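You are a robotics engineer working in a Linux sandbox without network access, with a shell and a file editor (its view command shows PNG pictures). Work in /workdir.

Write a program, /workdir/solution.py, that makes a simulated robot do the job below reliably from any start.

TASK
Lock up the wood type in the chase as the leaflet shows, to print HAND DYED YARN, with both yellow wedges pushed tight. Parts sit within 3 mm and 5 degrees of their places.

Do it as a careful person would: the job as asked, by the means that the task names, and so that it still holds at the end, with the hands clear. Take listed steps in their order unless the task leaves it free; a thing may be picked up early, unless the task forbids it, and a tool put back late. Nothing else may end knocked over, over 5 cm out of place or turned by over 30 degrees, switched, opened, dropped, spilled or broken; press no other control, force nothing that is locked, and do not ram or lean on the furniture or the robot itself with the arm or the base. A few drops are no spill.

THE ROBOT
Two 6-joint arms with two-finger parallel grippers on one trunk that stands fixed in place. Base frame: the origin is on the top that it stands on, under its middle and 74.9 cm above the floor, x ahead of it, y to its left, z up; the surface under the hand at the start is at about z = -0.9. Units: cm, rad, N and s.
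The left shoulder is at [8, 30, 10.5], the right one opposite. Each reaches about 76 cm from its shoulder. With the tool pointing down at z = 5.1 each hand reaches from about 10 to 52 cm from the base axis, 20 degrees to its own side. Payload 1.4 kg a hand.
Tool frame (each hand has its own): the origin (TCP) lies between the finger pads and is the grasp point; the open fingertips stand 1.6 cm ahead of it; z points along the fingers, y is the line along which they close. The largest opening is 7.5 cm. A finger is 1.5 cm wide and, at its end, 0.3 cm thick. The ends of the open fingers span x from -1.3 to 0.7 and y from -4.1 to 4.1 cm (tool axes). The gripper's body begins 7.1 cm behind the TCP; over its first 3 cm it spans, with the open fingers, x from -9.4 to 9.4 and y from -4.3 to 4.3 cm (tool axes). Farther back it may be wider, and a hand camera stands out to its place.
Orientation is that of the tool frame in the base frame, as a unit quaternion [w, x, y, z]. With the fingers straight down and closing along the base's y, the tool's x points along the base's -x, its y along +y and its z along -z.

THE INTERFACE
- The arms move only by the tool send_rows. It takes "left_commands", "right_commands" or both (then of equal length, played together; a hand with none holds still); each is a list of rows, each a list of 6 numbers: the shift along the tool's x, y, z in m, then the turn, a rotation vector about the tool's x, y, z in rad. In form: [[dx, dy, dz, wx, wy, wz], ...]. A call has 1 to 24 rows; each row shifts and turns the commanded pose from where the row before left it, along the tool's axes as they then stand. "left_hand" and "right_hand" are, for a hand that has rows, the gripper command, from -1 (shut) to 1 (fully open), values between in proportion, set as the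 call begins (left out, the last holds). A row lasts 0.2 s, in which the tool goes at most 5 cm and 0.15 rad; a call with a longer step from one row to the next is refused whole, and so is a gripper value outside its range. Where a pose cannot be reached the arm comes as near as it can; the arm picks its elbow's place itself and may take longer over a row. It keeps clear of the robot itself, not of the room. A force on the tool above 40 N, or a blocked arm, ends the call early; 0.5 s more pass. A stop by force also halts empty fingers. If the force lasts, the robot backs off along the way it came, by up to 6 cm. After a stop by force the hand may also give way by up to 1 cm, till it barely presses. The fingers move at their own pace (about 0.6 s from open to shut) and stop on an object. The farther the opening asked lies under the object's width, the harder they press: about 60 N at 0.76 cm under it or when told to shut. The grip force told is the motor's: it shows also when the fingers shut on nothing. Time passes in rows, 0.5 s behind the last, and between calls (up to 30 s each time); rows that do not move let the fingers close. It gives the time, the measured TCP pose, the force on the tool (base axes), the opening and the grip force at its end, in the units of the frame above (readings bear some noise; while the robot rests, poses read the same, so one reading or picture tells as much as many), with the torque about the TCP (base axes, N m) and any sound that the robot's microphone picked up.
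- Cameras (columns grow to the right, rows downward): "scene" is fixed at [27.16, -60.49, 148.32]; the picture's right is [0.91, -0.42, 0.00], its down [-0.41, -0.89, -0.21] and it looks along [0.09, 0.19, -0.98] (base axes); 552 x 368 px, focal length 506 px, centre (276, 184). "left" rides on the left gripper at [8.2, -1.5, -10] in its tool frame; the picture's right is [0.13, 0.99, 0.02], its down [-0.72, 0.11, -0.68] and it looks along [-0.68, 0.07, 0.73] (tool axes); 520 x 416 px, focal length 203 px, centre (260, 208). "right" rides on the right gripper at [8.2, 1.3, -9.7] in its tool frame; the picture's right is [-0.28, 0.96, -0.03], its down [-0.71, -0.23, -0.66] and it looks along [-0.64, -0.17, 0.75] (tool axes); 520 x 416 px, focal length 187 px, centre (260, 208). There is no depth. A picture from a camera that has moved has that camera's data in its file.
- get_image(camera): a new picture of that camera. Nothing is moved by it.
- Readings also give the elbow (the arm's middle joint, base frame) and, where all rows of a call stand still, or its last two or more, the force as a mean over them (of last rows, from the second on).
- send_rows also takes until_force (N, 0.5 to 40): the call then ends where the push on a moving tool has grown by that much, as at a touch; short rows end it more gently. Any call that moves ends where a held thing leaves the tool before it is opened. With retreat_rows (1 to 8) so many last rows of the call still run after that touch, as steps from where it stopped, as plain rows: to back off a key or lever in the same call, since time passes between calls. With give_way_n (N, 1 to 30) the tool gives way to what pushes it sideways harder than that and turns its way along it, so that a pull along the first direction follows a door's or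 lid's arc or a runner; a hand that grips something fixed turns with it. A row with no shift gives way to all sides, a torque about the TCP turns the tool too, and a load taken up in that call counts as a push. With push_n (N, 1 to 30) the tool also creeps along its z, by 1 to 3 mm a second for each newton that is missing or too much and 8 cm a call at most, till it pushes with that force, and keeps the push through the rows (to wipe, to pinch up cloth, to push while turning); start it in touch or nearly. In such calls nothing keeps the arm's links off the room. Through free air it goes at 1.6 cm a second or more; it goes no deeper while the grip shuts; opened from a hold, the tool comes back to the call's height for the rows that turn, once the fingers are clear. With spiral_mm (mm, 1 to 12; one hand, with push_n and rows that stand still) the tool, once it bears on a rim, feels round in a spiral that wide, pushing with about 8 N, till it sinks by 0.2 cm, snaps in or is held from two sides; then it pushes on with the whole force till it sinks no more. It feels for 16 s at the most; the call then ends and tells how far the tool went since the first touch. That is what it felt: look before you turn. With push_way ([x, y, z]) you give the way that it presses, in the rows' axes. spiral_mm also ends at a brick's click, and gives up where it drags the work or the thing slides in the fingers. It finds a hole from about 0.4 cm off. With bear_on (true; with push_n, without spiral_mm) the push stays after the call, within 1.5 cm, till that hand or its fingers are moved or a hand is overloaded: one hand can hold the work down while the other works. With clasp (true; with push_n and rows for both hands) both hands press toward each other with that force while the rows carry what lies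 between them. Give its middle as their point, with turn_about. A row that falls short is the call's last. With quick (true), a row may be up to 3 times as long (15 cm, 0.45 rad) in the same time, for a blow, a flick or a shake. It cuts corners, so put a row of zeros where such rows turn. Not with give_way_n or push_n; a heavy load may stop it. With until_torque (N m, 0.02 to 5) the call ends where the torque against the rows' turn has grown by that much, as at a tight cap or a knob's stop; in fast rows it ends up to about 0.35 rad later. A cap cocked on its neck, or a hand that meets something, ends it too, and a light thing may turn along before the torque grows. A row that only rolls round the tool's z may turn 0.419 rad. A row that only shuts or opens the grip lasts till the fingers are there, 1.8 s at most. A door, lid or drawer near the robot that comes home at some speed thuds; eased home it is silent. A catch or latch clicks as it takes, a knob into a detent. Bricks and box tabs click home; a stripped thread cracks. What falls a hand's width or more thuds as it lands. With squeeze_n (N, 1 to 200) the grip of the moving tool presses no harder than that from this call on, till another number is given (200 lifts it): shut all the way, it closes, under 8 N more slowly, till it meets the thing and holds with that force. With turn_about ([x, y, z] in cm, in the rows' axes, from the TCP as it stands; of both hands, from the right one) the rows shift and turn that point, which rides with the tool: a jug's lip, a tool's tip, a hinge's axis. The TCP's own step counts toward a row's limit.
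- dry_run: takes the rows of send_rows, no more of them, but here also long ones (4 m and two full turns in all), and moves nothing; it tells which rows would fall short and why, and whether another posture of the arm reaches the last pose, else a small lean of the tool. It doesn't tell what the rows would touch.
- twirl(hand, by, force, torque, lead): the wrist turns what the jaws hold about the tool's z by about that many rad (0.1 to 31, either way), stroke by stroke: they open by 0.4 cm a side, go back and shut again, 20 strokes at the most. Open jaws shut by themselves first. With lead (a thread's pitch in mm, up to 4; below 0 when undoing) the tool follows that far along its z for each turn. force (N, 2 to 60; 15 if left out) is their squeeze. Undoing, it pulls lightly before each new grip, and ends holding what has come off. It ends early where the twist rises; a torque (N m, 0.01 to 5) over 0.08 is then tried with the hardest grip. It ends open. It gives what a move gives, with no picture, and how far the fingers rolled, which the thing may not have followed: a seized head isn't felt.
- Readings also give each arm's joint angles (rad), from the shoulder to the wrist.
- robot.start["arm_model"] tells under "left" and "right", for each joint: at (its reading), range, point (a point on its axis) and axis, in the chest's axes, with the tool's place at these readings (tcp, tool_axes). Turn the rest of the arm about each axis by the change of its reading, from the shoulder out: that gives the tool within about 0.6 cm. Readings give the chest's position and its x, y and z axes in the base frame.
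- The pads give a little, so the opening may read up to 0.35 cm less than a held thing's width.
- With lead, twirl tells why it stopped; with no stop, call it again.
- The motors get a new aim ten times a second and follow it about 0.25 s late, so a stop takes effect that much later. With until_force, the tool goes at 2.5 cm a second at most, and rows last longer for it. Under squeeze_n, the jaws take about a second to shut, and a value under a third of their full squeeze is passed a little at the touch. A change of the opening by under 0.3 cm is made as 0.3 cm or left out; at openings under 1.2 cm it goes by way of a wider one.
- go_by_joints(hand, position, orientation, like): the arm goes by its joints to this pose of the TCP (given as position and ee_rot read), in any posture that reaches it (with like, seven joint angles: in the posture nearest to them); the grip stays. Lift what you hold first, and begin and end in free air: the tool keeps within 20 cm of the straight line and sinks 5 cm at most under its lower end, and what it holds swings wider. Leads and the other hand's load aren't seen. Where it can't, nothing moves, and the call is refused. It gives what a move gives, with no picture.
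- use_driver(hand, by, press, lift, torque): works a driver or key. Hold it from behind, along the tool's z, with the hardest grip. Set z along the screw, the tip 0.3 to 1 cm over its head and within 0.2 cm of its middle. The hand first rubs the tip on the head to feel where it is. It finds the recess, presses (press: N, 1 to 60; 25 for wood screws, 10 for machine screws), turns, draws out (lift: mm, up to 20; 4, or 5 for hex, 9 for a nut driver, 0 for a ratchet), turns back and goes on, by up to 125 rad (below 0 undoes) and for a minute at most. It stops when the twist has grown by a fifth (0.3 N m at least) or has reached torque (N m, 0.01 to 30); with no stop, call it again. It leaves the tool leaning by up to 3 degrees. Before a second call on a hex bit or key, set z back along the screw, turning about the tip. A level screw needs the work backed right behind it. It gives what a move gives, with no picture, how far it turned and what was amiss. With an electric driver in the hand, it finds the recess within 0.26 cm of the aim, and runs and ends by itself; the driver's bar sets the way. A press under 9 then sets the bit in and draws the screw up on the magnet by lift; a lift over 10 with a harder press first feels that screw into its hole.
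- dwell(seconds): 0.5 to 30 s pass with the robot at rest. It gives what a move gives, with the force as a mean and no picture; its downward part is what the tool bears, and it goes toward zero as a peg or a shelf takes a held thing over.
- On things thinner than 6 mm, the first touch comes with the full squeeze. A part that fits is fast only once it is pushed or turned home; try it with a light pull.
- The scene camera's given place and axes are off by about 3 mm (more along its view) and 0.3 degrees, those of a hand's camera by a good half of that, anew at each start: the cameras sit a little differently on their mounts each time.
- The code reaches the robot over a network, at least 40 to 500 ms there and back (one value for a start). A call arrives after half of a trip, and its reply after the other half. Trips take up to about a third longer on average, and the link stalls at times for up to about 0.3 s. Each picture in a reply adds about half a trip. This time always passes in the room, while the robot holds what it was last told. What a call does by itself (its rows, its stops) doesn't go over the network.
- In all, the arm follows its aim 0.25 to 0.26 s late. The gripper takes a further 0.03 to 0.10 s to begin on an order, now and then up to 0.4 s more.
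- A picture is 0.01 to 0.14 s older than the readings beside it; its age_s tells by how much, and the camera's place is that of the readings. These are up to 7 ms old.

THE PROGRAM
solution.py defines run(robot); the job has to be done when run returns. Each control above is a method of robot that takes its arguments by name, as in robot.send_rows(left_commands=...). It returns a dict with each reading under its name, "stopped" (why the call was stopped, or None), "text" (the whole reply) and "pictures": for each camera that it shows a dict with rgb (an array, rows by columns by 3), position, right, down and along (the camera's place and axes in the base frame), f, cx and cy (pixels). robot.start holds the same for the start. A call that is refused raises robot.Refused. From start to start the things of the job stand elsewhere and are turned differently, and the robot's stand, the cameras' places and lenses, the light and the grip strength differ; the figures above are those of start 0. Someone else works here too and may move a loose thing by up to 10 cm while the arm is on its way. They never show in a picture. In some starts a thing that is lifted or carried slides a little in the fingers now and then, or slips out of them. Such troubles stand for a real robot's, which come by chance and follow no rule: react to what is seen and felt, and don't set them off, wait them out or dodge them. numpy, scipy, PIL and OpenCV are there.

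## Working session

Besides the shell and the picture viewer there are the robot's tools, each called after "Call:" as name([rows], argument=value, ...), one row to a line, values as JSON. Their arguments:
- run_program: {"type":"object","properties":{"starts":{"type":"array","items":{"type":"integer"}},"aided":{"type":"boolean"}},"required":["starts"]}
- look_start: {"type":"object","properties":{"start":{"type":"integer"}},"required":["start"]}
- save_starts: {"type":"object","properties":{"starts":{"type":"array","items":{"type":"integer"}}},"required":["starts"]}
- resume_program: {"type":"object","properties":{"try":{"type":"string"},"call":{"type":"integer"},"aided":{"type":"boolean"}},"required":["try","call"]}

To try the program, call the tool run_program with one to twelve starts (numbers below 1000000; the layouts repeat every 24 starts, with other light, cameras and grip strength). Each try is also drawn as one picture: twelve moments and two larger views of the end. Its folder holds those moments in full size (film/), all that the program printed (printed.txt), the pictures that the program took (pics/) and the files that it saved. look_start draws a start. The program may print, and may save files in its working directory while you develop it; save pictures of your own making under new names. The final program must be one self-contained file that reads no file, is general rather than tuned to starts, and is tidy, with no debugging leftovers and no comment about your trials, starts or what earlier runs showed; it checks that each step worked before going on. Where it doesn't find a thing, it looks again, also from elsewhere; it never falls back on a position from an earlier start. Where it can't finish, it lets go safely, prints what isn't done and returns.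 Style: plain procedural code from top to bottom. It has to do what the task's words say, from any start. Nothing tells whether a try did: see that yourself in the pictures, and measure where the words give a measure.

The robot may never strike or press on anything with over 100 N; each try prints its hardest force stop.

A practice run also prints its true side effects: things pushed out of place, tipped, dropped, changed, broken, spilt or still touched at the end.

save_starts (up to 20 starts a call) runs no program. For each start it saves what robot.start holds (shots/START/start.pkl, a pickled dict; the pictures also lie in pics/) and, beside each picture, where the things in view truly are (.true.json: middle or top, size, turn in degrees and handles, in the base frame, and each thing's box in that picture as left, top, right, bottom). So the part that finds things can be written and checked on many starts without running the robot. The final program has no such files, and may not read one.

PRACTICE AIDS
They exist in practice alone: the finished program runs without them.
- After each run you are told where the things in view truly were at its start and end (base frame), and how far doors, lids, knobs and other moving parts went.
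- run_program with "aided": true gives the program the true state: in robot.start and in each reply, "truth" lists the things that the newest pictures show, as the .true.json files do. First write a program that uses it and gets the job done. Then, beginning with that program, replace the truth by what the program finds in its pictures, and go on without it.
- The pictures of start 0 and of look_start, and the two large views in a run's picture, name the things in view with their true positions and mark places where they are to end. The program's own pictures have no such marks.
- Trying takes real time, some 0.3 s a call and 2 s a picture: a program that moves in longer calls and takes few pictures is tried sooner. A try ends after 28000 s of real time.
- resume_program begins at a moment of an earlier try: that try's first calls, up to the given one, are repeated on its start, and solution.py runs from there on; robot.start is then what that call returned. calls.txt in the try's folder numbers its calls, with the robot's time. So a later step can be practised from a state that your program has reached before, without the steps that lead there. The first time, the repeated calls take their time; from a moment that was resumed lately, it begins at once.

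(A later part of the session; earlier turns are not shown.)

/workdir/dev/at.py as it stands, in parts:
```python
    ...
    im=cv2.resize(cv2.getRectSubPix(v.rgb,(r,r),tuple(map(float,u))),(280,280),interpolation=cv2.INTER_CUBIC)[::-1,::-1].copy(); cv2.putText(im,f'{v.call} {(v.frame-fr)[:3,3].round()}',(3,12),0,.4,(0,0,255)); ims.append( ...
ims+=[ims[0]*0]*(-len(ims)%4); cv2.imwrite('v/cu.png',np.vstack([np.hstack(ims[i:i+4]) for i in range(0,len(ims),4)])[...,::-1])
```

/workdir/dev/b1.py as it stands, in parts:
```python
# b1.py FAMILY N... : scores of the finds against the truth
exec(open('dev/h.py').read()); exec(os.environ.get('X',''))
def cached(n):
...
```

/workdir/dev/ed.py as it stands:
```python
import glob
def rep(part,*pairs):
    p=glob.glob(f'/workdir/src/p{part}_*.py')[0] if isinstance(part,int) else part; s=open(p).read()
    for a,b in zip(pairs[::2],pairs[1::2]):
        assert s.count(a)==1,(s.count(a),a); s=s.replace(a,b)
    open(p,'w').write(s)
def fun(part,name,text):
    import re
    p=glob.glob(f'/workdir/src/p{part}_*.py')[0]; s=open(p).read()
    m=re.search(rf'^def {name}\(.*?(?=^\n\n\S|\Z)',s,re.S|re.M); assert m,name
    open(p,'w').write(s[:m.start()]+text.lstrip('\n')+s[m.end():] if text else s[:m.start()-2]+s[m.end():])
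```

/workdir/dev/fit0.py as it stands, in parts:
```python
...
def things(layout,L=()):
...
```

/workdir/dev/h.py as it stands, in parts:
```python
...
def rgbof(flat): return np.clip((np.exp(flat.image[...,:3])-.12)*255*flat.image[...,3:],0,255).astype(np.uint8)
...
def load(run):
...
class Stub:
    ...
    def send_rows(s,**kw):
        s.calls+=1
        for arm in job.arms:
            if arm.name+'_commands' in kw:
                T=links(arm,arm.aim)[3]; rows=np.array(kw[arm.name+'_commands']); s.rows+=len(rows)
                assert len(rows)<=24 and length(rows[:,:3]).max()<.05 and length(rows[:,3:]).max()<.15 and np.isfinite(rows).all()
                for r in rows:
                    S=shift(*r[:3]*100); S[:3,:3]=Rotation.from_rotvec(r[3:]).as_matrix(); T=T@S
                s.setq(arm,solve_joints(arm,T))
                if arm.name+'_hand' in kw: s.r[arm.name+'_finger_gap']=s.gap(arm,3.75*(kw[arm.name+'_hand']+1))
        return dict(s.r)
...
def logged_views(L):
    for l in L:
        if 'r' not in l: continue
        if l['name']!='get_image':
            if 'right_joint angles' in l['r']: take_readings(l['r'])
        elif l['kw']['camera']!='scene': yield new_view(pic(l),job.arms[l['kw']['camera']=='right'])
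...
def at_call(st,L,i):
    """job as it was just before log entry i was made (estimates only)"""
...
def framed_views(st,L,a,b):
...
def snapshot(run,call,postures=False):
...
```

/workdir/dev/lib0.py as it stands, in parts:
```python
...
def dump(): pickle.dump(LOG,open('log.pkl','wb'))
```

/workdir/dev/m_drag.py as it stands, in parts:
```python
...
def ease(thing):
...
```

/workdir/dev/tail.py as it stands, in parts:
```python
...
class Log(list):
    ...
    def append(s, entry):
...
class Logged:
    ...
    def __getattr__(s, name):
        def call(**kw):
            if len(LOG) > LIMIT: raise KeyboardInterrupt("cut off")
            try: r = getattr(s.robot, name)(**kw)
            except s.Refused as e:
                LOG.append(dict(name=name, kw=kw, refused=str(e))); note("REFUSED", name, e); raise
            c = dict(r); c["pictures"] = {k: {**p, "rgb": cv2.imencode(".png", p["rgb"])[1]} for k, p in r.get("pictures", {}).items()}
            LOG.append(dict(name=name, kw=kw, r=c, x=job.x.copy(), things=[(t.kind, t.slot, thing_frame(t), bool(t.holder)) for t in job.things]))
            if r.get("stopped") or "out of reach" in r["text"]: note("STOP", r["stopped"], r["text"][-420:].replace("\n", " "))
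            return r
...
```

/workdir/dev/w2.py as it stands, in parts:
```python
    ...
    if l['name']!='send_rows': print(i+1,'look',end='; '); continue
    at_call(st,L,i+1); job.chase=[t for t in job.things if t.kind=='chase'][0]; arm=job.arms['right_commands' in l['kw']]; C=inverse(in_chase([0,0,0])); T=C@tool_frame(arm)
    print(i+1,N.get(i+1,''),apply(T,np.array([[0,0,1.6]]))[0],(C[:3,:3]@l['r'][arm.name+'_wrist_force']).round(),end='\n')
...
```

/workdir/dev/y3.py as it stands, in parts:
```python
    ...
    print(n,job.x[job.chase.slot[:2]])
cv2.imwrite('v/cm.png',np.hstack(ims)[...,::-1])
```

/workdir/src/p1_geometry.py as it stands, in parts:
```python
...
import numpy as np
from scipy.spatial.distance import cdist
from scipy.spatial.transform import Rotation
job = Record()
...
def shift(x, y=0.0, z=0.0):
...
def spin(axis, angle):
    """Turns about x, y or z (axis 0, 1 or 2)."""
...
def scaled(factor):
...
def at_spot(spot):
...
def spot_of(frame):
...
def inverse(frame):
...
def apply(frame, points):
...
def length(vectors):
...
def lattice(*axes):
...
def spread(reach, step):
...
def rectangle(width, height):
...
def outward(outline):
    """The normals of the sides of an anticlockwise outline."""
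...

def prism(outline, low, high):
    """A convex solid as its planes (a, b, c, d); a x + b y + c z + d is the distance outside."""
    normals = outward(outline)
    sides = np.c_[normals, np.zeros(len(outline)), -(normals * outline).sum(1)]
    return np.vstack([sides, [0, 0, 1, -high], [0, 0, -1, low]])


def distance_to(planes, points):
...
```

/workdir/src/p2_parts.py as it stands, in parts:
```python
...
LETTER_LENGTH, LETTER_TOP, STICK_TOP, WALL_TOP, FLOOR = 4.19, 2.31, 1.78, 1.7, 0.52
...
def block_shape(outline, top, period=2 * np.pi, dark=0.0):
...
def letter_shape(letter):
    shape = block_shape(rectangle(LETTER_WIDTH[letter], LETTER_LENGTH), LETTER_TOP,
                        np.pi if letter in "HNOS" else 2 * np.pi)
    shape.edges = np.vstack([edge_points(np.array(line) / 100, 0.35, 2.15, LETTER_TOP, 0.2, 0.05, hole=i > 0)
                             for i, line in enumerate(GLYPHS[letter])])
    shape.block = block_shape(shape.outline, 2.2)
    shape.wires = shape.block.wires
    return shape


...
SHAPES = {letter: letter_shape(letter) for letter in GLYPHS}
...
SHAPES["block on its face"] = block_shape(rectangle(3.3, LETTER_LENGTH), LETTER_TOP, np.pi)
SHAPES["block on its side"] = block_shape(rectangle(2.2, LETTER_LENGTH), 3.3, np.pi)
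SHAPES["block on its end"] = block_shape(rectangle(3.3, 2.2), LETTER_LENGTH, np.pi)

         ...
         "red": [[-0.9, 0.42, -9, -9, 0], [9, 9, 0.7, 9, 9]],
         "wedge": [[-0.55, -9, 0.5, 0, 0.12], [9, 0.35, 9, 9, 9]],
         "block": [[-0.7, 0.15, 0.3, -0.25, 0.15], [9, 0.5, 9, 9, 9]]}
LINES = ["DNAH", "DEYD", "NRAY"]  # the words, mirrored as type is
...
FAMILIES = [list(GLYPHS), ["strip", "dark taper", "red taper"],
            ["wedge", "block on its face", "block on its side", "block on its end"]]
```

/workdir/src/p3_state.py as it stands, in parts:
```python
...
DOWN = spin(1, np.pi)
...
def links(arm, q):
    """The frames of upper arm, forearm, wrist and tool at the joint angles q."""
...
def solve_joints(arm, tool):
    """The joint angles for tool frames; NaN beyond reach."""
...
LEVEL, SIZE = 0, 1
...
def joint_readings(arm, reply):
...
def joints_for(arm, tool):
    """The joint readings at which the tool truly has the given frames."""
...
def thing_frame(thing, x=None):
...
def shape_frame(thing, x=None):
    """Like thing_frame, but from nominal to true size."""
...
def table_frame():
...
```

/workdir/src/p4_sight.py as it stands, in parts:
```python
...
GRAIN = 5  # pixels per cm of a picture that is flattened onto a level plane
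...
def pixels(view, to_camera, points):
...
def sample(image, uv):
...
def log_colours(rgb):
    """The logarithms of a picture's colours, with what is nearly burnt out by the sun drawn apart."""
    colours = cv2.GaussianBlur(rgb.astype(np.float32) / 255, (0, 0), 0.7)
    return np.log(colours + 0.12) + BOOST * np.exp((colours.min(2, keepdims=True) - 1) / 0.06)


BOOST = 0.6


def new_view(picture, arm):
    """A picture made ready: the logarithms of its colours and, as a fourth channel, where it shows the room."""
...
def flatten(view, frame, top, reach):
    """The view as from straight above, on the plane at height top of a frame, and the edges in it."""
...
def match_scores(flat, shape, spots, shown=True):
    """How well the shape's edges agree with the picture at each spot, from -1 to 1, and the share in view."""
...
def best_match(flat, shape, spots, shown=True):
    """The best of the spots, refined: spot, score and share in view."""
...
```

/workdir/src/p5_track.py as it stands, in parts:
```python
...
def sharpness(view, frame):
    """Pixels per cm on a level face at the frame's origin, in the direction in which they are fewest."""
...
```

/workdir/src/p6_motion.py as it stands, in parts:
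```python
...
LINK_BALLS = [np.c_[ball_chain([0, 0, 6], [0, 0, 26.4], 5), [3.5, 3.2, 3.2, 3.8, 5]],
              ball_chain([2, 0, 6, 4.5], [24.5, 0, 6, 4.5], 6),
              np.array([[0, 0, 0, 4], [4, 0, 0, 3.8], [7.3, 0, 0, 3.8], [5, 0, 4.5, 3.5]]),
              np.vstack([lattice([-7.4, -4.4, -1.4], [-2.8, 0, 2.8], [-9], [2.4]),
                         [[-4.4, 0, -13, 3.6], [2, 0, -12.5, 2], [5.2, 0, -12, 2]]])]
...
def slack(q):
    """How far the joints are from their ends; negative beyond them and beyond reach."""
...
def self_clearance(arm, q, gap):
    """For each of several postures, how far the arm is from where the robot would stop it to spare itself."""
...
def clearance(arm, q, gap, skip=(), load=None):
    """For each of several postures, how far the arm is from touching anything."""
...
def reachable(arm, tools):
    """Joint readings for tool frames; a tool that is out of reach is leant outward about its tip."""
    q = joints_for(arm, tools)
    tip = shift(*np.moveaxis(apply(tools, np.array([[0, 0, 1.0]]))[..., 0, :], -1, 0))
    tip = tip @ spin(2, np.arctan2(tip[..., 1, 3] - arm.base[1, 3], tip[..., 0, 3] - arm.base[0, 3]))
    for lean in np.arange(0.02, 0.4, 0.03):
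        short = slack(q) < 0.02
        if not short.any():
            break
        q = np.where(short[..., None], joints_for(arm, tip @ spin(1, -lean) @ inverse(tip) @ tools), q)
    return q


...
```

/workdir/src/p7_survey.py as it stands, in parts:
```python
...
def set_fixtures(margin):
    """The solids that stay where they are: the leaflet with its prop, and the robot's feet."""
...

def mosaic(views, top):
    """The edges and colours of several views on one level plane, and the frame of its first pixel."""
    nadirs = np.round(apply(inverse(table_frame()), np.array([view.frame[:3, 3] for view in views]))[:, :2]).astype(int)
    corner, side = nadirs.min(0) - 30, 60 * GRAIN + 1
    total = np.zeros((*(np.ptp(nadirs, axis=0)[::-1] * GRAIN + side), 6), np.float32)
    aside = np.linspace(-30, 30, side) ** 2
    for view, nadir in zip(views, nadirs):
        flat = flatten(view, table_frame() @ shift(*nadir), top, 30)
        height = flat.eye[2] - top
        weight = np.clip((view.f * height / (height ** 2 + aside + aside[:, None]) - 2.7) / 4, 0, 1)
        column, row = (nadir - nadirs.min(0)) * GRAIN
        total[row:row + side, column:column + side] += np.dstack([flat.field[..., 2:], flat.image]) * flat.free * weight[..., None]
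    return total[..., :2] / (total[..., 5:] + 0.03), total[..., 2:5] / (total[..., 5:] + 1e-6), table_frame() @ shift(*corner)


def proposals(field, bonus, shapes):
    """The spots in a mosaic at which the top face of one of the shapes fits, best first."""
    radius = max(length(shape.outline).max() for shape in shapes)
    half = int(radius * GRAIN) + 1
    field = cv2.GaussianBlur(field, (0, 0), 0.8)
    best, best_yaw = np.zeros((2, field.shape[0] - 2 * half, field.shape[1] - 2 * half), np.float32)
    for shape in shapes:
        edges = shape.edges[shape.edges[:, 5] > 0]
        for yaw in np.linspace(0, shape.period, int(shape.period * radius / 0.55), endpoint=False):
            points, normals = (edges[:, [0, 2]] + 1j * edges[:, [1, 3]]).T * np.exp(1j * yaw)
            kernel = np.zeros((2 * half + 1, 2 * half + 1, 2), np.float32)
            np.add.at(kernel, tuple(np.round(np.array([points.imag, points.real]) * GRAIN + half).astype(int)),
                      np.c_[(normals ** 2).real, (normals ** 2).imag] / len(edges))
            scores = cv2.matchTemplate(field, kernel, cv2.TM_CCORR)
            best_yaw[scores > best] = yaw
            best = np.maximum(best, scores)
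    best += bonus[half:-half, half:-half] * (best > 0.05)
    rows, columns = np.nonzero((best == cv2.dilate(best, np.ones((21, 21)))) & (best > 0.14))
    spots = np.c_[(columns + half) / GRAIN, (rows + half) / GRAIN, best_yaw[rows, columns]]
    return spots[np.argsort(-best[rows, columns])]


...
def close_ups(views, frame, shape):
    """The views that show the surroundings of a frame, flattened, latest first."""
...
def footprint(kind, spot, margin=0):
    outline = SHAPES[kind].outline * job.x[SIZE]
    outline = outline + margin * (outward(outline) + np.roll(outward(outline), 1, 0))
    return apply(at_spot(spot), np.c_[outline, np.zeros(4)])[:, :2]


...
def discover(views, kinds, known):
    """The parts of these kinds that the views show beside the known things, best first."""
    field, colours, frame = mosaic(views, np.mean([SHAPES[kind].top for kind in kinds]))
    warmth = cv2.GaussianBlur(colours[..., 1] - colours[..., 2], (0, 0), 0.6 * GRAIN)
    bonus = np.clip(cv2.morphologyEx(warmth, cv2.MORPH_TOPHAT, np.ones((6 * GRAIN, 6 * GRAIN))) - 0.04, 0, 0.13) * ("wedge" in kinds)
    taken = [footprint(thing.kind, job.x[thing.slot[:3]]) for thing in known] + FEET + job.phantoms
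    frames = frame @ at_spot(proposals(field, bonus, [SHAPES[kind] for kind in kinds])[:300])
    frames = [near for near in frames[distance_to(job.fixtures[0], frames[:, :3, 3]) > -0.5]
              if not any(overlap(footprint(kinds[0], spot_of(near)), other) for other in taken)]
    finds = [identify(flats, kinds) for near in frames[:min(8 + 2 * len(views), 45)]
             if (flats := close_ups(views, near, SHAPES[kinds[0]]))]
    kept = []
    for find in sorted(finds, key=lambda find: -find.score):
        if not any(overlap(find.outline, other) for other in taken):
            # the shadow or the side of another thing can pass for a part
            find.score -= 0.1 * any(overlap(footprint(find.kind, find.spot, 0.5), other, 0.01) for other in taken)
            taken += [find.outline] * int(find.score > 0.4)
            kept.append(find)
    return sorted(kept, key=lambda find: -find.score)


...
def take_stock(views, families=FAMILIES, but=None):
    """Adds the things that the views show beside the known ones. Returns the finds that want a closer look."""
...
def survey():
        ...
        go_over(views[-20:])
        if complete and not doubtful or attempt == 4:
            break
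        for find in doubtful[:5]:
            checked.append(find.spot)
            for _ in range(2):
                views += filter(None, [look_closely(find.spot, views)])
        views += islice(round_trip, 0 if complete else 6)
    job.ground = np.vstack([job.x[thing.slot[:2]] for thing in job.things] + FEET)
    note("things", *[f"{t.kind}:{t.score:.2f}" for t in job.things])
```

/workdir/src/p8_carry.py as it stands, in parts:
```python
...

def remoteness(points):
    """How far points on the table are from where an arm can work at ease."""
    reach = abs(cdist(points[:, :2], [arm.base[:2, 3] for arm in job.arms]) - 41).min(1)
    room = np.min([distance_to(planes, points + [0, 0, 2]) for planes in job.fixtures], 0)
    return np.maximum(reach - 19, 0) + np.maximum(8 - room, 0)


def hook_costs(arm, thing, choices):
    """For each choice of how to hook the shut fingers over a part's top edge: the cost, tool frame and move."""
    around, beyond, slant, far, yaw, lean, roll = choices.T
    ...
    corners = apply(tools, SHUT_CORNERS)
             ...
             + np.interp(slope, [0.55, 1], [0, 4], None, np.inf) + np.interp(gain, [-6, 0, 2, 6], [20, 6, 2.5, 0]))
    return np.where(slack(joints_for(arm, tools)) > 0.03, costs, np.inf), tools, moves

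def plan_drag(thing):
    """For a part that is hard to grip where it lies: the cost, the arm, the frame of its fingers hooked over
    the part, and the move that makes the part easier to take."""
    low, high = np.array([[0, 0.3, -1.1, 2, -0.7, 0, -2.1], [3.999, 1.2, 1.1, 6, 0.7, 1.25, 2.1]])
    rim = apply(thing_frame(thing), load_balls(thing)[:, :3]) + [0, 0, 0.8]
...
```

```bash
cd /workdir && cat > dev/y5.py <<'E'
# caches the letters and sticks found, for the wedge benchmark
__name__='x'; exec(open('dev/b1.py').read())
for n in sys.argv[1:]:
    cached(n); job.things=[job.chase]; take_stock(job.views,FAMILIES[:2]); pickle.dump((job.x,job.cov,job.things),open(f'cache/{n}.known','wb'))
E
cat > dev/b6.py <<'E'
# wedge family in the real flow
__name__='x'; exec(open('dev/b1.py').read())
def known(n):
    cached(n); job.x,job.cov,job.things=pickle.load(open(f'cache/{n}.known','rb')); job.chase=job.things[0]
idf=identify
def identify(*a):
    global rank
    r=idf(*a); r.rank=rank; rank+=1; return r
for n in sys.argv[1:] if 'b6' in sys.argv[0] else []:
    known(n); rank=0
    print(n.ljust(2),*[f"{x.kind[0]}{x.score*100:.0f}#{x.rank}@{x.spot[0]:.0f},{x.spot[1]:.0f}" for x in discover(job.views,FAMILIES[2],job.things)[:5] if x.score>.38],flush=True)
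E
cat > dev/all.sh <<'E'
python "$@" 0 1 2 3 4 6 7 8 9 10 11 12 13 >/tmp/o1 2>&1 & python "$@" 14 15 16 17 20 28 29 33 38 43 44 46 47 >/tmp/o2 2>&1; wait; cat /tmp/o1 /tmp/o2 | tail -60
E
sh dev/all.sh dev/y5.py; time sh dev/all.sh dev/b6.py
```

```text
0  w82#0@50,-6 w80#1@25,-26 b66#2@25,4 b39#31@-5,-37
1  w76#1@10,-7 w61#5@61,-39
2  w79#0@42,-15 b58#4@40,26 b52#1@44,-34 b38#35@-9,10
3  w79#0@61,20 w78#1@50,4
4  w76#2@22,-28 w74#0@60,-25
6  w78#1@10,-7 w72#0@26,-40
7  w75#1@64,-17 w74#0@70,-10
8  w80#2@18,1 w76#1@48,-9 b66#0@42,-7 b45#24@2,-72
9  w61#44@27,-1
10 w76#1@30,-43 w73#0@72,-43
11 w79#0@48,-1 w75#2@40,-50 b73#1@34,16
12 w81#0@53,11 w77#2@29,9
13 w80#1@26,-17 w78#0@30,-40
14 w79#0@65,-4 w77#2@28,23 b51#1@22,4
15 w70#1@12,-11 w69#0@49,-57 w44#5@64,-42 w41#10@41,-34 w39#44@48,-2
16 w71#0@33,29 b43#1@55,33
17 w79#0@14,-10 w72#3@30,-34
20 w67#0@18,-32 w66#4@19,-12 b62#42@31,-0 b40#32@29,-8 w39#3@3,-84
28 w76#0@60,-25 w72#13@22,-28
29 w77#2@22,-3 w74#1@61,-18 b64#0@23,5
33 w80#13@26,-1 w71#9@39,-30 b48#0@36,12 b48#1@34,4
38 w75#0@64,-4 w73#3@28,23 b63#1@22,4
43 w69#0@47,-17 w52#23@40,22 b48#9@-8,-33 b42#11@33,22 b41#7@42,1
44 w79#0@19,-12 w78#2@19,-32 b62#3@31,-0 b42#5@29,-8
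46 w73#3@45,-22
47 w80#1@13,23 w74#0@11,-17 b67#5@40,29 b40#28@-11,-19
real	1m5.498s
user	1m56.382s
sys	0m4.668s
```

```bash
cd /workdir && cat > dev/y6.py <<'E'
exec(open('dev/b6.py').read()); ims=[]
for n in sys.argv[1:]:
    known(n); field,colours,frame=mosaic(job.views,2.3)
    warmth = cv2.GaussianBlur(colours[..., 1] - colours[..., 2], (0, 0), 0.6 * GRAIN)
    old = np.clip(cv2.morphologyEx(warmth, cv2.MORPH_TOPHAT, np.ones((6 * GRAIN, 6 * GRAIN))) - 0.04, 0, 0.13)
    warmth = cv2.GaussianBlur(colours@np.float32([1.3,-.2,-.6]), (0, 0), 0.6 * GRAIN)
    new = np.clip(cv2.morphologyEx(warmth, cv2.MORPH_TOPHAT, np.ones((6 * GRAIN, 6 * GRAIN))) - 0.04, 0, 0.13)
    c=(apply(inverse(frame),thing_frame(job.chase)[None,:3,3])[0,:2]*GRAIN); cut=lambda im:cv2.getRectSubPix(np.clip(im*255,0,255).astype(np.uint8),(380,380),tuple(c))[::-1]
    ims.append(np.hstack([cut(np.exp(colours)-.12),cut(np.dstack([length(field)]*3)),cut(np.dstack([old/.13]*3)),cut(np.dstack([new/.13]*3))]))
cv2.imwrite('v/cm.png',np.vstack(ims)[...,::-1])
E
python dev/y6.py 9 43
```

```text
(no output)
```

View /workdir/v/cm.png

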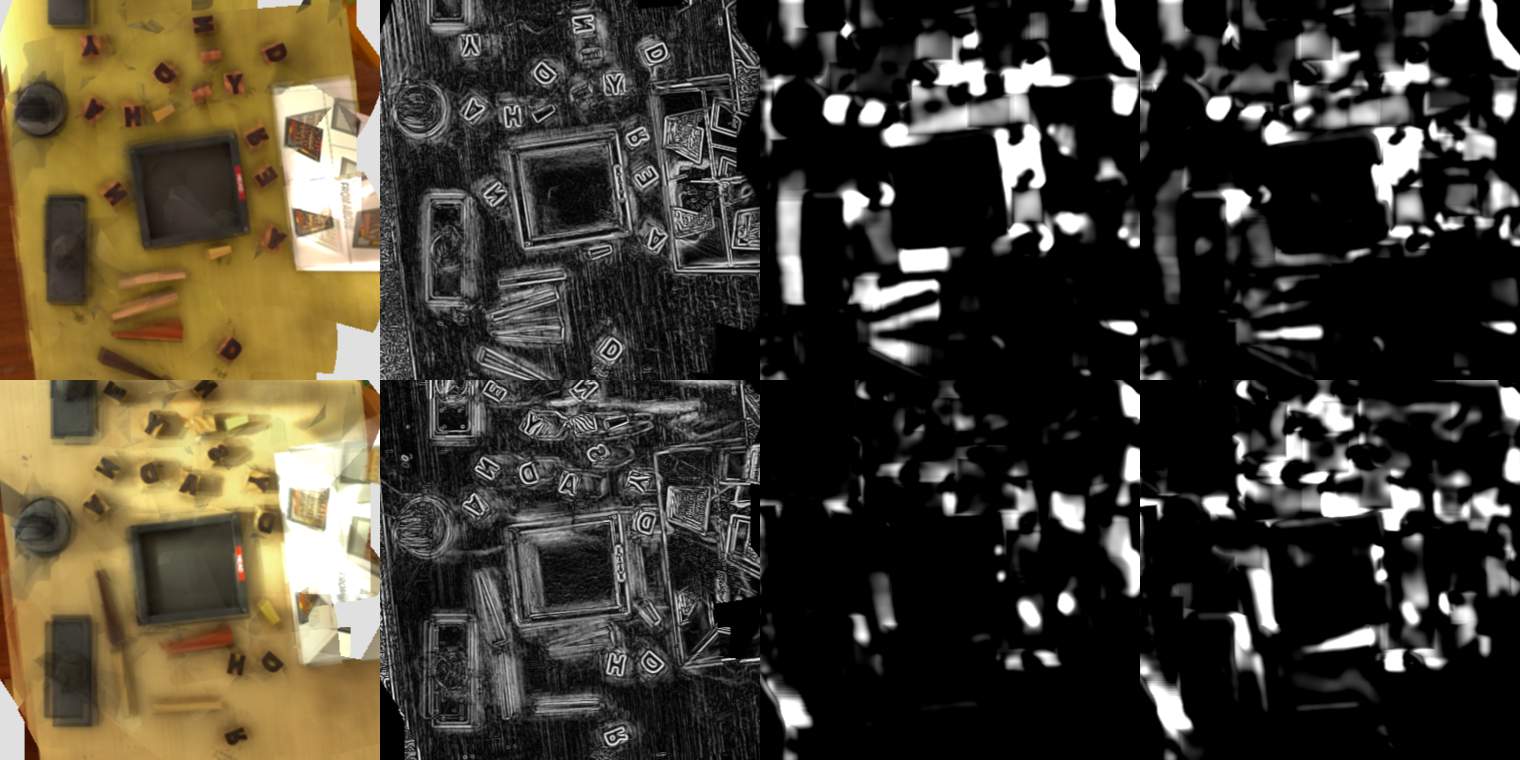

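```bash
cd /workdir && python - <<'E'
exec(open('dev/ed.py').read())
rep(4,''' + BOOST * np.exp''',''' + 0.6 * np.exp''','''

BOOST = 0.6
''','')
fun(7,'mosaic','''
def mosaic(views, top):
    """The edges of several views on one level plane, and the frame of its first pixel."""
    nadirs = np.round(apply(inverse(table_frame()), np.array([view.frame[:3, 3] for view in views]))[:, :2]).astype(int)
    corner, side = nadirs.min(0) - 30, 60 * GRAIN + 1
    total = np.zeros((*(np.ptp(nadirs, axis=0)[::-1] * GRAIN + side), 3), np.float32)
    aside = np.linspace(-30, 30, side) ** 2
    for view, nadir in zip(views, nadirs):
        flat = flatten(view, table_frame() @ shift(*nadir), top, 30)
        height = flat.eye[2] - top
        weight = np.clip((view.f * height / (height ** 2 + aside + aside[:, None]) - 2.7) / 4, 0, 1)
        column, row = (nadir - nadirs.min(0)) * GRAIN
        total[row:row + side, column:column + side] += np.dstack([flat.field[..., 2:], flat.free]) * weight[..., None]
    return total[..., :2] / (total[..., 2:] + FLOORW), table_frame() @ shift(*corner)
''')
fun(7,'proposals','''
FLOORW, BAL, MARG = 0.1, 1, 0.35


def proposals(views, shapes, taken):
    """The frames at which the top face of one of the shapes fits, outside the taken outlines, best first."""
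    fields = {}
    for top in {shape.top for shape in shapes}:
        field, frame = mosaic(views, top)
        for outline in taken:
            cv2.fillConvexPoly(field, np.round((grown(outline, MARG) - frame[:2, 3]) * GRAIN / job.x[SIZE]).astype(np.int32), 0)
        fields[top] = cv2.GaussianBlur(field, (0, 0), 0.8)
    radius = max(length(shape.outline).max() for shape in shapes)
    half = int(radius * GRAIN) + 1
    best, best_yaw = np.zeros((2, field.shape[0] - 2 * half, field.shape[1] - 2 * half), np.float32)
    for shape in shapes:
        edges = shape.edges[shape.edges[:, 5] > 0]
        doubled = (edges[:, 2] + 1j * edges[:, 3]) ** 2
        weights = 1 - BAL * (doubled * doubled.mean().conjugate()).real * (radius < 4)
        for yaw in np.linspace(0, shape.period, int(shape.period * radius / 0.55), endpoint=False):
            points, normals = (edges[:, [0, 2]] + 1j * edges[:, [1, 3]]).T * np.exp(1j * yaw)
            kernel = np.zeros((2 * half + 1, 2 * half + 1, 2), np.float32)
            np.add.at(kernel, tuple(np.round(np.array([points.imag, points.real]) * GRAIN + half).astype(int)),
                      np.c_[(normals ** 2).real, (normals ** 2).imag] * weights[:, None] / weights.sum())
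            scores = cv2.matchTemplate(fields[shape.top], kernel, cv2.TM_CCORR)
            best_yaw[scores > best] = yaw
            best = np.maximum(best, scores)
    rows, columns = np.nonzero((best == cv2.dilate(best, np.ones((21, 21)))) & (best > 0.14))
    spots = np.c_[(columns + half) / GRAIN, (rows + half) / GRAIN, best_yaw[rows, columns]]
    return frame @ at_spot(spots[np.argsort(-best[rows, columns])[:300]])
''')
rep(7,'''    field, colours, frame = mosaic(views, np.mean([SHAPES[kind].top for kind in kinds]))
    warmth = cv2.GaussianBlur(colours[..., 1] - colours[..., 2], (0, 0), 0.6 * GRAIN)
    bonus = np.clip(cv2.morphologyEx(warmth, cv2.MORPH_TOPHAT, np.ones((6 * GRAIN, 6 * GRAIN))) - 0.04, 0, 0.13) * ("wedge" in kinds)
''','','''frame @ at_spot(proposals(field, bonus, [SHAPES[kind] for kind in kinds])[:300])''','''proposals(views, [SHAPES[kind] for kind in kinds], taken)''',
'''    outline = SHAPES[kind].outline * job.x[SIZE]
    outline = outline + margin * (outward(outline) + np.roll(outward(outline), 1, 0))
    return apply(at_spot(spot), np.c_[outline, np.zeros(4)])[:, :2]''','''    return apply(at_spot(spot), np.c_[grown(SHAPES[kind].outline * job.x[SIZE], margin), np.zeros(4)])[:, :2]''')
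rep(1,'''def prism(''','''def grown(outline, margin):
    return outline + margin * (outward(outline) + np.roll(outward(outline), 1, 0))


def prism(''')
E
time sh dev/all.sh dev/b6.py
```

```text
0  w82#1@50,-6 w79#0@25,-26 b64#2@25,4 b40#34@23,-56 b38#14@-5,-37
1  w75#0@10,-7 w60#1@61,-39
2  w79#0@42,-15 w70#2@45,-35 b58#1@40,26
3  w79#1@60,20 w78#0@50,4 b41#3@68,-40
4  w76#0@22,-28 w74#1@60,-25 b46#2@17,10
6  w78#0@10,-7 w72#1@26,-40
7  w75#0@64,-17 w74#1@70,-10
8  w81#0@18,1 w76#1@48,-9 b66#2@42,-7 b46#5@-8,-10 b41#36@-1,-51
9  w69#1@39,-31 w61#0@27,-1
10 w76#0@30,-43 w73#1@72,-43
11 w80#0@48,-1 w75#1@40,-50 b73#2@34,16
12 w81#1@53,11 w77#0@29,9
13 w80#1@26,-17 w78#0@30,-40 b49#10@0,-46
14 w79#1@65,-4 w77#0@28,23 b51#3@22,4
15 w70#0@12,-11 w69#1@49,-57 b41#9@50,-24
16 w71#0@33,29 b40#1@54,33
17 w79#0@14,-10 w73#1@30,-34
20 w67#2@18,-32 w65#0@19,-12 b63#1@31,-1 b43#6@29,-8
28 w76#0@60,-25 w73#1@22,-28
29 w77#0@22,-3 w74#2@61,-18 b65#1@23,5 b46#38@64,-70 b42#23@2,-8
33 w80#0@26,-1 w74#1@39,-30 b48#3@34,4 b47#2@36,12
38 w76#0@64,-4 w73#1@28,23 b62#2@22,4
43 w70#1@47,-17 w52#0@40,22 b43#3@33,22 b42#30@-8,-33 b39#18@35,9
44 w79#0@19,-12 w78#1@19,-32 b61#2@31,-0 b42#3@29,-8
46 w72#0@45,-22
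47 w80#0@13,23 w74#1@11,-17 b68#2@40,29 b40#11@-11,-19
real	1m24.171s
user	2m24.217s
sys	0m5.777s
```

```bash
cd /workdir && cat > dev/y7.py <<'E'
exec(open('dev/b6.py').read()); ims=[]; rank=0
tm=tint_misfit; last={}
def tint_misfit(k,c,a):
    last['t']=np.r_[c[0], -np.diff(c), (c - a) @ [[1, 1], [0, 0], [0, -1]]]; last['m']=tm(k,c,a); return 0
ev=evidence
def evidence(*a):
    r=ev(*a); r.t,r.m=last['t'],last['m']; return r
K=[]
for w in (2.95,3.55):
    for nm,d in dict(face=(w,4.19,2.31),side=(2.2,4.19,w),end=(w,2.2,4.19)).items(): K.append(f'block {nm}{w}'); SHAPES[K[-1]]=block_shape(rectangle(*d[:2]),d[2],np.pi)
for n,P in [(9,[(34.4,3.7),(36.8,11.5)]),(33,[(34,4),(36,12)]),(44,[(29,-8)]),(43,[(33,22),(40,22)]),(14,[(22,4)]),(4,[(17,10)]),(13,[(0,-46)]),(8,[(-8,-10)]),(16,[(49,35)])]:
    known(n)
    for p in P:
        fr=shift(*p,job.x[LEVEL])@scaled(job.x[SIZE]); R=[]
        for kinds in (FAMILIES[2],K):
            R.append(max((identify(close_ups(job.views,fr@spin(2,a),SHAPES['wedge']),kinds) for a in (0,.5,1)),key=lambda x:x.score))
        print(n,p,*[f'{x.kind[-9:]} {x.score:.2f} -{x.m:.2f}' for x in R],R[1].t)
        V=[v for v in job.views if sample(v.image,pixels(v,inverse(v.frame)@fr,lattice([-1,1],[-1,1],[1])))[:,3].min()>.9]
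        for v in sorted(V,key=lambda v:-sharpness(v,fr))[:2]:
            u=pixels(v,inverse(v.frame)@fr,np.array([[0,0,1.]]))[0]; r=int(12*v.f/length(v.frame[:3,3]-fr[:3,3]))
            im=cv2.resize(cv2.getRectSubPix(v.rgb,(r,r),tuple(map(float,u))),(180,180),interpolation=cv2.INTER_CUBIC)[::-1,::-1].copy(); cv2.putText(im,f'{n} {p}',(3,12),0,.4,(0,0,255)); ims.append(im)
ims+=[ims[0]*0]*(-len(ims)%8); cv2.imwrite('v/cu.png',np.vstack([np.hstack(ims[i:i+8]) for i in range(0,len(ims),8)])[...,::-1])
E
python dev/y7.py
```

```text
9 (34.4, 3.7)  its side 0.49 -0.15  side2.95 0.54 -0.16 [-0.31  0.44  0.38  0.15 -0.07]
9 (36.8, 11.5) wedge 0.51 -0.23  side2.95 0.51 -0.12 [-0.34  0.45  0.39  0.17 -0.03]
33 (34, 4) wedge 0.54 -0.17  side2.95 0.53 -0.00 [-0.27  0.42  0.47 -0.23  0.26]
33 (36, 12) wedge 0.49 -0.23 k end3.55 0.50 -0.01 [-0.4   0.41  0.42 -0.26  0.21]
44 (29, -8)  its side 0.42 -0.00 k end2.95 0.49 -0.00 [-0.36  0.31  0.71 -0.14  0.34]
43 (33, 22)  its face 0.44 -0.02  face3.55 0.44 -0.02 [-0.02  0.19  0.63  0.23  0.12]
43 (40, 22) wedge 0.59 -0.08  side2.95 0.48 -0.19 [-0.09  0.03  0.52  0.07 -0.01]
14 (22, 4)  its side 0.53 -0.00  side2.95 0.57 -0.00 [-0.62  0.23  0.37 -0.09  0.27]
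4 (17, 10)  its side 0.54 -0.10  side3.55 0.54 -0.10 [-0.1   0.35  0.51  0.22  0.01]
13 (0, -46) n its end 0.48 -0.00 k end3.55 0.44 -0.00 [-0.69  0.48  0.55 -0.15  0.17]
8 (-8, -10)  its side 0.46 -0.00  side2.95 0.47 -0.00 [-0.68  0.46  0.94 -0.1   0.21]
16 (49, 35) wedge 0.43 -0.08  side2.95 0.37 -0.08 [ 0.14  0.01  0.19  0.18 -0.14]
```

View /workdir/v/cu.png

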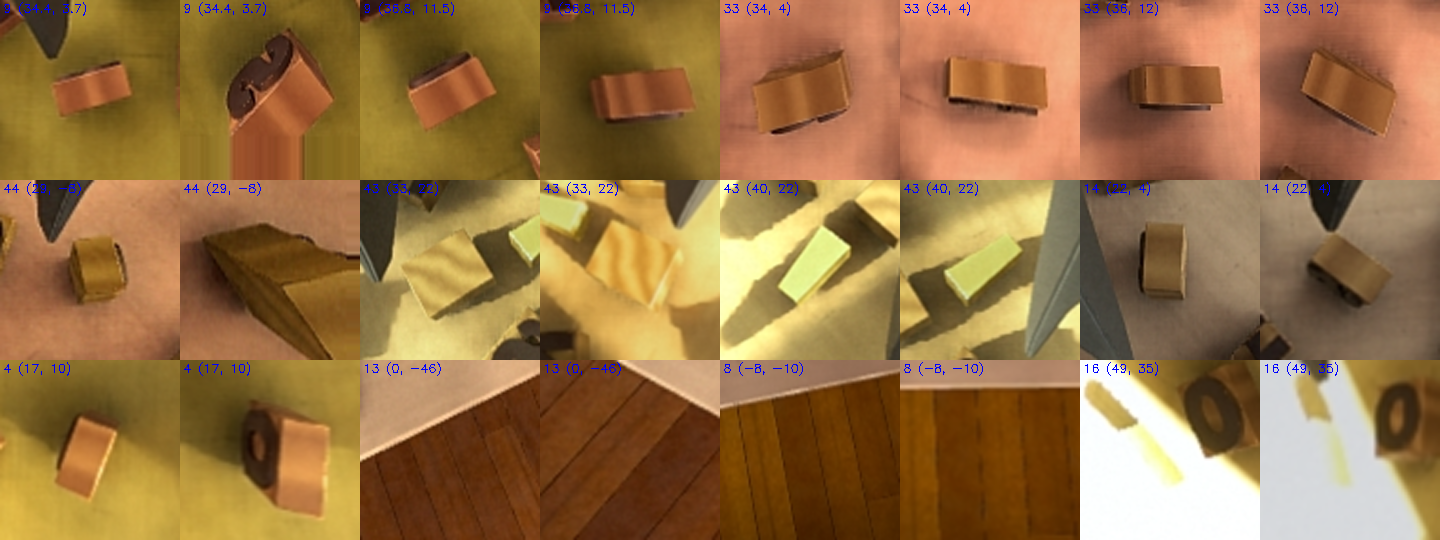

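```bash
cd /workdir && cat > dev/y8.py <<'E'
exec(open('dev/b6.py').read()); rank=0
tint_misfit=lambda *a:0
for n,P in [(9,[(34.4,3.7),(36.8,11.5)]),(33,[(34,4),(36,12)]),(44,[(29,-8),(31,0)]),(14,[(22,4)]),(4,[(17,10)]),(0,[(25,4)]),(11,[(34,16)])]:
    known(n)
    for p in P:
        fr=shift(*p,job.x[LEVEL])@scaled(job.x[SIZE]); R=[]; F=[close_ups(job.views,fr@spin(2,a),SHAPES['wedge']) for a in (0,.8)]
        for t in (1.7,1.8,1.9,2.0,2.1,2.2):
            K=[]
            for w in (2.95,3.55):
                for nm,d in dict(face=(w,4.19,2.31),side=(t,4.19,w),end=(w,t,4.19)).items(): K.append(f'block {nm}{w}'); SHAPES[K[-1]]=block_shape(rectangle(*d[:2]),d[2],np.pi)
            R.append(max((identify(f,K) for f in F),key=lambda x:x.score))
        print(n,p,*[f'{x.kind[6]}{x.kind[-4]} {x.score:.2f}' for x in R])
    S=[]
    for t in job.things[1:9]:
        F=close_ups(job.views,shape_frame(t),t.shape)
        for f in F:
            sp=best_match(f,t.shape,np.zeros((1,3)))[0]; S.append([match_scores(f,block_shape(t.shape.outline,h),sp[None])[0][0] for h in (1.7,1.8,1.9,2.0,2.1,2.2)])
    print('   upright',np.mean(S,0))
E
python dev/y8.py
```

```text
9 (34.4, 3.7) s2 0.61 s2 0.63 s2 0.62 s2 0.60 s2 0.57 s2 0.54
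9 (36.8, 11.5) e3 0.65 e3 0.63 e3 0.59 s2 0.56 s2 0.55 s2 0.51
   upright [0.52 0.55 0.58 0.6  0.61 0.6 ]
33 (34, 4) e3 0.59 e3 0.57 s2 0.56 s2 0.57 s2 0.55 s2 0.52
33 (36, 12) e3 0.62 e3 0.57 e3 0.55 e3 0.55 e3 0.53 e3 0.50
   upright [0.52 0.55 0.58 0.61 0.62 0.61]
44 (29, -8) e2 0.51 e2 0.53 e2 0.53 e2 0.52 e2 0.51 e2 0.49
44 (31, 0) e2 0.65 e2 0.68 e2 0.69 e2 0.68 e2 0.64 e2 0.62
   upright [0.54 0.57 0.6  0.62 0.63 0.62]
14 (22, 4) s2 0.50 s2 0.53 s2 0.54 s2 0.56 s2 0.56 s2 0.56
   upright [0.48 0.51 0.54 0.55 0.56 0.55]
4 (17, 10) s3 0.48 s3 0.51 s3 0.52 s3 0.52 s3 0.53 s3 0.54
   upright [0.49 0.52 0.54 0.56 0.57 0.56]
0 (25, 4) e2 0.54 e2 0.60 e3 0.64 e3 0.65 e3 0.65 e3 0.65
   upright [0.49 0.53 0.56 0.59 0.61 0.6 ]
11 (34, 16) f3 0.69 f3 0.69 f3 0.69 f3 0.69 f3 0.69 f3 0.69
   upright [0.56 0.59 0.62 0.64 0.66 0.65]
```

```bash
cd /workdir && python - <<'E'
exec(open('dev/ed.py').read())
rep(2,'block_shape(shape.outline, 2.2)','block_shape(shape.outline, 2.1)','rectangle(2.2, LETTER_LENGTH)','rectangle(2.0, LETTER_LENGTH)','rectangle(3.3, 2.2)','rectangle(3.3, 1.9)',
'"block": [[-0.7, 0.15, 0.3, -0.25, 0.15]','"block": [[-0.7, 0.15, 0.3, -0.3, -0.05]','"wedge": [[-0.55, -9, 0.5, 0, 0.12]','"wedge": [[-0.55, -9, 0.5, -0.03, 0.08]')
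E
cat > dev/y9.py <<'E'
exec(open('dev/b6.py').read()); rank=0
st,L=load('020_start16'); V=framed_views(st,L,0,int(sys.argv[1])); snapshot('020_start16',126); job.things=[t for t in job.things if t.kind!='wedge']
print(*[f"{x.kind[0]}{x.score*100:.0f}#{x.rank}@{x.spot[0]:.0f},{x.spot[1]:.0f}" for x in discover(V,FAMILIES[2],job.things)[:6]],flush=True)
fr=shift(49.3,35,job.x[LEVEL])@spin(2,-.4)@scaled(job.x[SIZE]); F=close_ups(V,fr,SHAPES['wedge']); x=identify(F,['wedge']); print(x.spot,x.score,x.lead)
sp=spot_of(inverse(fr)@at_spot(x.spot))
for f in F: print(f.view.call,f.weight.__round__(1),*best_match(f,SHAPES['wedge'],sp[None]))
cv2.imwrite('v/cu.png',np.hstack([cv2.resize(np.vstack([rgbof(f),np.uint8(np.dstack([127+127*f.field[...,2].clip(-1,1),127+127*f.field[...,3].clip(-1,1),127+0*f.field[...,2]]))]),None,fx=2.5,fy=2.5) for f in F])[...,::-1])
E
python dev/y9.py 60
```

```text
w69#0@33,29 b45#2@50,35 b38#14@57,-56 b30#3@2,-53 b30#15@74,21 b28#20@54,34
[49.54 34.91 -0.38] 0.4224410723655497 0.046978726836439666
60 0.4 [ 0.35  0.11 -0.03] 0.6303874377254608 0.6187551398026315
58 1.3 [0.37 0.27 0.02] 0.616353933910772 1.0
56 1.3 [0.69 0.29 0.04] 0.521516432805484 1.0
54 1.3 [-0.01 -0.39  0.04] 0.36221614998963286 1.0
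52 1.2 [0.51 0.01 0.02] 0.5559540411233795 0.9999999999999999
45 0.7 [ 0.59 -0.33  0.09] 0.4797170454254068 0.6790707236842105
38 0.7 [ 0.01 -0.05 -0.09] 0.44565410497073465 1.0
```

View /workdir/v/cu.png

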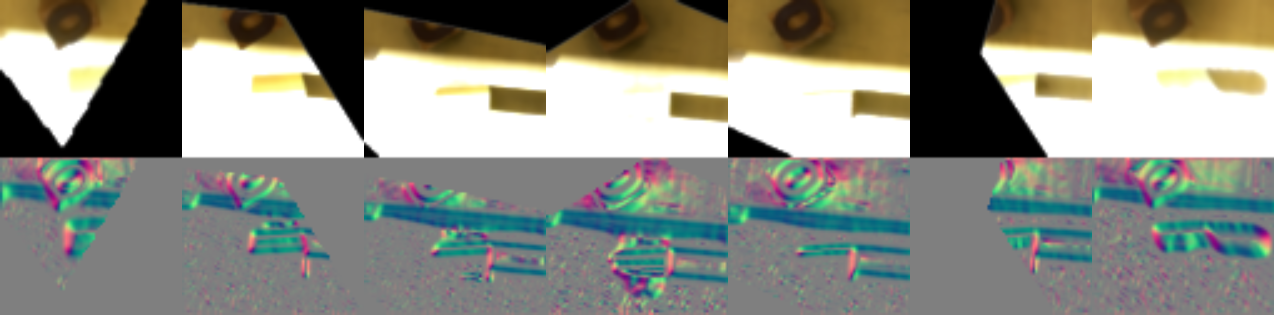

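```bash
cd /workdir && cat > dev/y1.py <<'E'
exec(open('dev/h.py').read())
import re
for run in ['020_start%d'%n for n in (1,2,6,7,13,15)]:
    st,L=load(run); at_call(st,L,1); prev=st
    for i,l in enumerate(L):
        r=l.get('r',{})
        if 'out of reach' in r.get('text',''):
            arm=job.arms['right_commands' in l['kw']]; T=links(arm,joint_readings(arm,prev))[3]; Q=[]
            for row in np.array(l['kw'][arm.name+'_commands']):
                S=shift(*row[:3]*100); S[:3,:3]=Rotation.from_rotvec(row[3:]).as_matrix(); T=T@S; Q.append(solve_joints(arm,T))
            Q=np.array(Q); t=r['text']; print(run[9:],i+1,len(Q),t[t.index('out of reach'):][:150].replace('\n',' ')); sc=self_clearance(arm,np.nan_to_num(Q),5); print('    ',Q[sc.argmin()],sc.argmin(),sc.min().round(1),slack(Q).min().round(2))
        if 'right_joint angles' in r: prev=r
E
python dev/y1.py
```

```text
1 521 12 out of reach, approached as far as the arm can: row 6 (row 6: the arm would meet the robot's body; short by 0.6 cm and 0.0 rad) right joints allow a t
     [ 2.24  0.4   1.63  1.41 -0.13  0.32] 7 0.2 0.12
2 357 7 out of reach, approached as far as the arm can: row 2 (row 2: the arm would meet the robot's body; short by 0.3 cm and 0.017 rad) right joints allow a
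     [ 1.54 -0.4   2.57  1.04  0.13 -0.67] 5 -3.5 0.48
2 361 16 out of reach, approached as far as the arm can: row 9 (row 9: the arm would meet the robot's body; short by 1.1 cm and 0.122 rad) right joints allow a
     [ 1.87 -0.26  2.3   1.27  0.2  -0.34] 6 -2.5 0.09
6 411 11 out of reach, approached as far as the arm can: row 3 (row 3: the arm would meet the robot's body; short by 0.4 cm and 0.0 rad) right joints allow a t
     [-0.16 -0.46  2.62  0.97  0.01 -1.  ] 8 0.8 0.43
7 125 21 out of reach, approached as far as the arm can: row 16 (row 16: the arm would meet the robot's body; short by 0.5 cm and 0.017 rad) right joints allow
     [-0.37 -0.44  2.44  1.26  0.06 -0.93] 17 0.4 0.28
7 129 11 out of reach, approached as far as the arm can: row 3 (row 3: the arm would meet the robot's body; short by 0.4 cm and 0.0 rad) right joints allow a t
     [-0.26 -0.47  2.53  1.12 -0.02 -1.02] 6 0.6 0.32
7 136 11 out of reach, approached as far as the arm can: row 4 (row 4: the arm would meet the robot's body; short by 0.6 cm and 0.017 rad) right joints allow a
     [-0.08 -0.35  2.49  1.3   0.27  1.96] 2 0.3 0.1
13 428 14 out of reach, approached as far as the arm can: row 10 (row 10: the arm would meet the robot's body; short by 0.3 cm and 0.035 rad) right joints allow
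     [-0.07 -0.52  2.47  1.2   0.11  1.04] 10 0.7 0.34
15 510 13 out of reach, approached as far as the arm can: row 8 (row 8: the arm would meet the robot's body; short by 0.8 cm and 0.052 rad) right joints allow a
     [ 0.19 -0.44  2.4   1.41  0.12  1.31] 11 -0.6 0.12
15 520 19 out of reach, approached as far as the arm can: row 14 (row 14: the arm would meet the robot's body; short by 0.5 cm and 0.07 rad) right joints allow 
     [-0.24 -0.43  2.41  1.43 -0.11 -1.4 ] 14 -1.0 0.05
15 658 11 out of reach, approached as far as the arm can: row 5 (row 5: the arm would meet the robot's body; short by 0.4 cm and 0.0 rad) right joints allow a t
     [-0.71 -0.05  2.38  1.08 -0.15  0.36] 4 0.2 0.38
```

```bash
cd /workdir && python - <<'E'
exec(open('dev/ed.py').read())
rep(7,'FLOORW, BAL, MARG = 0.1, 1, 0.35\n\n\n','','+ FLOORW','+ 0.1','1 - BAL * (','1 - (','outline, MARG','outline, 0.35')
rep(1,'from scipy.spatial.distance','from scipy.spatial import KDTree\nfrom scipy.spatial.distance')
fun(8,'remoteness','''
def easy_ground():
    """The points on the table at which an arm can work at ease."""
    reach, bearing = lattice(np.arange(23, 60, 1.2), spread(2.3, 0.03)).T
    points = []
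    for arm in job.arms:
        tools = shift(*arm.base[:2, 3], job.x[LEVEL] + 3) @ spin(2, bearing) @ shift(reach) @ DOWN
        room = np.min([distance_to(planes, tools[:, :3, 3]) for planes in job.fixtures], 0)
        points.append(tools[(room > 8) & (clearance(arm, np.nan_to_num(reachable(arm, tools)), 5, job.things) > 0.6), :2, 3])
    return KDTree(np.vstack(points))


def remoteness(points):
    """How far points on the table are from the easy ground."""
    return np.maximum(job.easy.query(points[:, :2])[0] - 1, 0)
''')
rep(8,'''    return np.where(slack(joints_for(arm, tools)) > 0.03, costs, np.inf), tools, moves''','''    q = joints_for(arm, tools)
    upper_arm = apply(links(arm, np.nan_to_num(q))[0], LINK_BALLS[0][:, :3])
    costs += 10 * np.maximum(LINK_BALLS[0][:, 3] - distance_to(job.fixtures[0], upper_arm), 0).max(1)
    return np.where(slack(q) > 0.03, costs, np.inf), tools, moves''',
'''-0.7, 0, -2.1], [3.999, 1.2, 1.1, 6, 0.7, 1.25, 2.1]''','''-1.1, 0, -2.4], [3.999, 1.2, 1.1, 6, 1.1, 1.3, 2.4]''')
rep(7,'''    job.ground =''','''    job.easy = easy_ground()
    job.ground =''')
E
cat > dev/y1.py <<'E'
exec(open('dev/h.py').read())
snapshot('020_start14',170); t0=time.time(); job.easy=easy_ground(); print(time.time()-t0)
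A=[t for t in job.things if t.kind=='A' and job.x[t.slot[0]]>60][0]; arm=job.arms[0]
print(remoteness(thing_frame(A)[None,:3,3]+lattice([-6,-3,0],[-6,-3,0,3],[0])).reshape(3,4))
for m in (.5,.2,0,-.3):
    set_fixtures(m); t0=time.time(); c,arm,tool,move=plan_drag(A); print(m,c,move,joints_for(arm,tool),time.time()-t0)
E
python dev/y1.py
```

```text
5.419982194900513
[[ 4.52  4.07  3.81  4.22]
 [ 7.44  7.06  6.79  7.04]
 [10.4  10.06  9.77  9.96]]
0.5 inf [-5.37  2.6   0.  ] [-0.26  1.18  0.86  0.04  0.41 -1.42] 5.944365501403809
drag plan left 5.97 [0.21 0.83 0.19 4.58 0.72 1.25 1.21]
0.2 5.971574486797066 [-4.11  2.01  0.  ] [-0.26  1.11  1.06 -0.16  0.86  1.63] 7.783704519271851
drag plan left 2.79 [0.38 0.97 0.46 4.04 0.74 1.22 1.08]
0 2.7935862800422298 [-3.97  0.74  0.  ] [-0.25  1.15  0.92 -0.02  0.86  1.53] 5.668260097503662
drag plan left 0.83 [ 0.53  1.    0.57  6.   -0.13  0.97 -1.67]
-0.3 0.8251746596997115 [-5.99  0.42  0.  ] [-0.15  1.07  1.01  0.03 -0.02 -1.67] 6.75018572807312
```

```bash
cd /workdir && grep -n "easy_ground\|KDTree\|def grown\|def log_colours" src/*.py && python - <<'E'
exec(open('dev/ed.py').read())
fun(8,'easy_ground','''
def easy_ground():
    """The points on the table at which an arm can work at ease."""
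    reach, bearing = lattice(np.arange(23, 60, 1.5), spread(2.3, 0.035)).T
    points = []
    for arm in job.arms:
        tools = (shift(*arm.base[:2, 3], job.x[LEVEL] + 3) @ spin(2, bearing) @ shift(reach)
                 @ spin(1, np.interp(reach, [42, 60], [0, -0.7])) @ DOWN)
        q = np.nan_to_num(joints_for(arm, tools))
        room = np.min([distance_to(planes, tools[:, :3, 3]) for planes in job.fixtures], 0)
        points.append(tools[(room > 8) & (slack(q) > 0) & (clearance(arm, q, 5, job.things) > 0.6), :2, 3])
    return KDTree(np.vstack(points))
''')
E
sed -i 's/for m in (.5,.2,0,-.3)/for m in (.2,0,-.2)/' dev/y1.py; python dev/y1.py
```

```text
src/p1_geometry.py:14:from scipy.spatial import KDTree
src/p1_geometry.py:106:def grown(outline, margin):
src/p4_sight.py:44:def log_colours(rgb):
src/p7_survey.py:420:    job.easy = easy_ground()
src/p8_carry.py:276:def easy_ground():
src/p8_carry.py:284:    return KDTree(np.vstack(points))
4.022673845291138
[[ 7.63  9.25 11.39 13.83]
 [10.43 11.69 13.48 15.62]
 [13.23 14.34 15.84 17.71]]
drag plan left 7.73 [ 2.48  0.56 -0.81  4.73  0.21  1.14 -1.19]
0.2 7.73140530958862 [ 0.54 -4.7   0.  ] [-0.19  0.95  1.31 -0.29  0.32 -1.02] 6.55548882484436
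drag plan left 3.47 [0.43 0.89 0.45 5.25 0.67 1.19 1.14]
0 3.4679980798116445 [-5.15  1.04  0.  ] [-0.23  1.11  1.   -0.06  0.78  1.56] 6.972465991973877
drag plan left 1.96 [ 1.62  1.07 -0.28  4.66  0.23  1.09 -1.35]
-0.2 1.9582593839077616 [-3.72 -2.81  0.  ] [-0.17  1.06  1.07 -0.11  0.31 -1.17] 5.044342994689941
```

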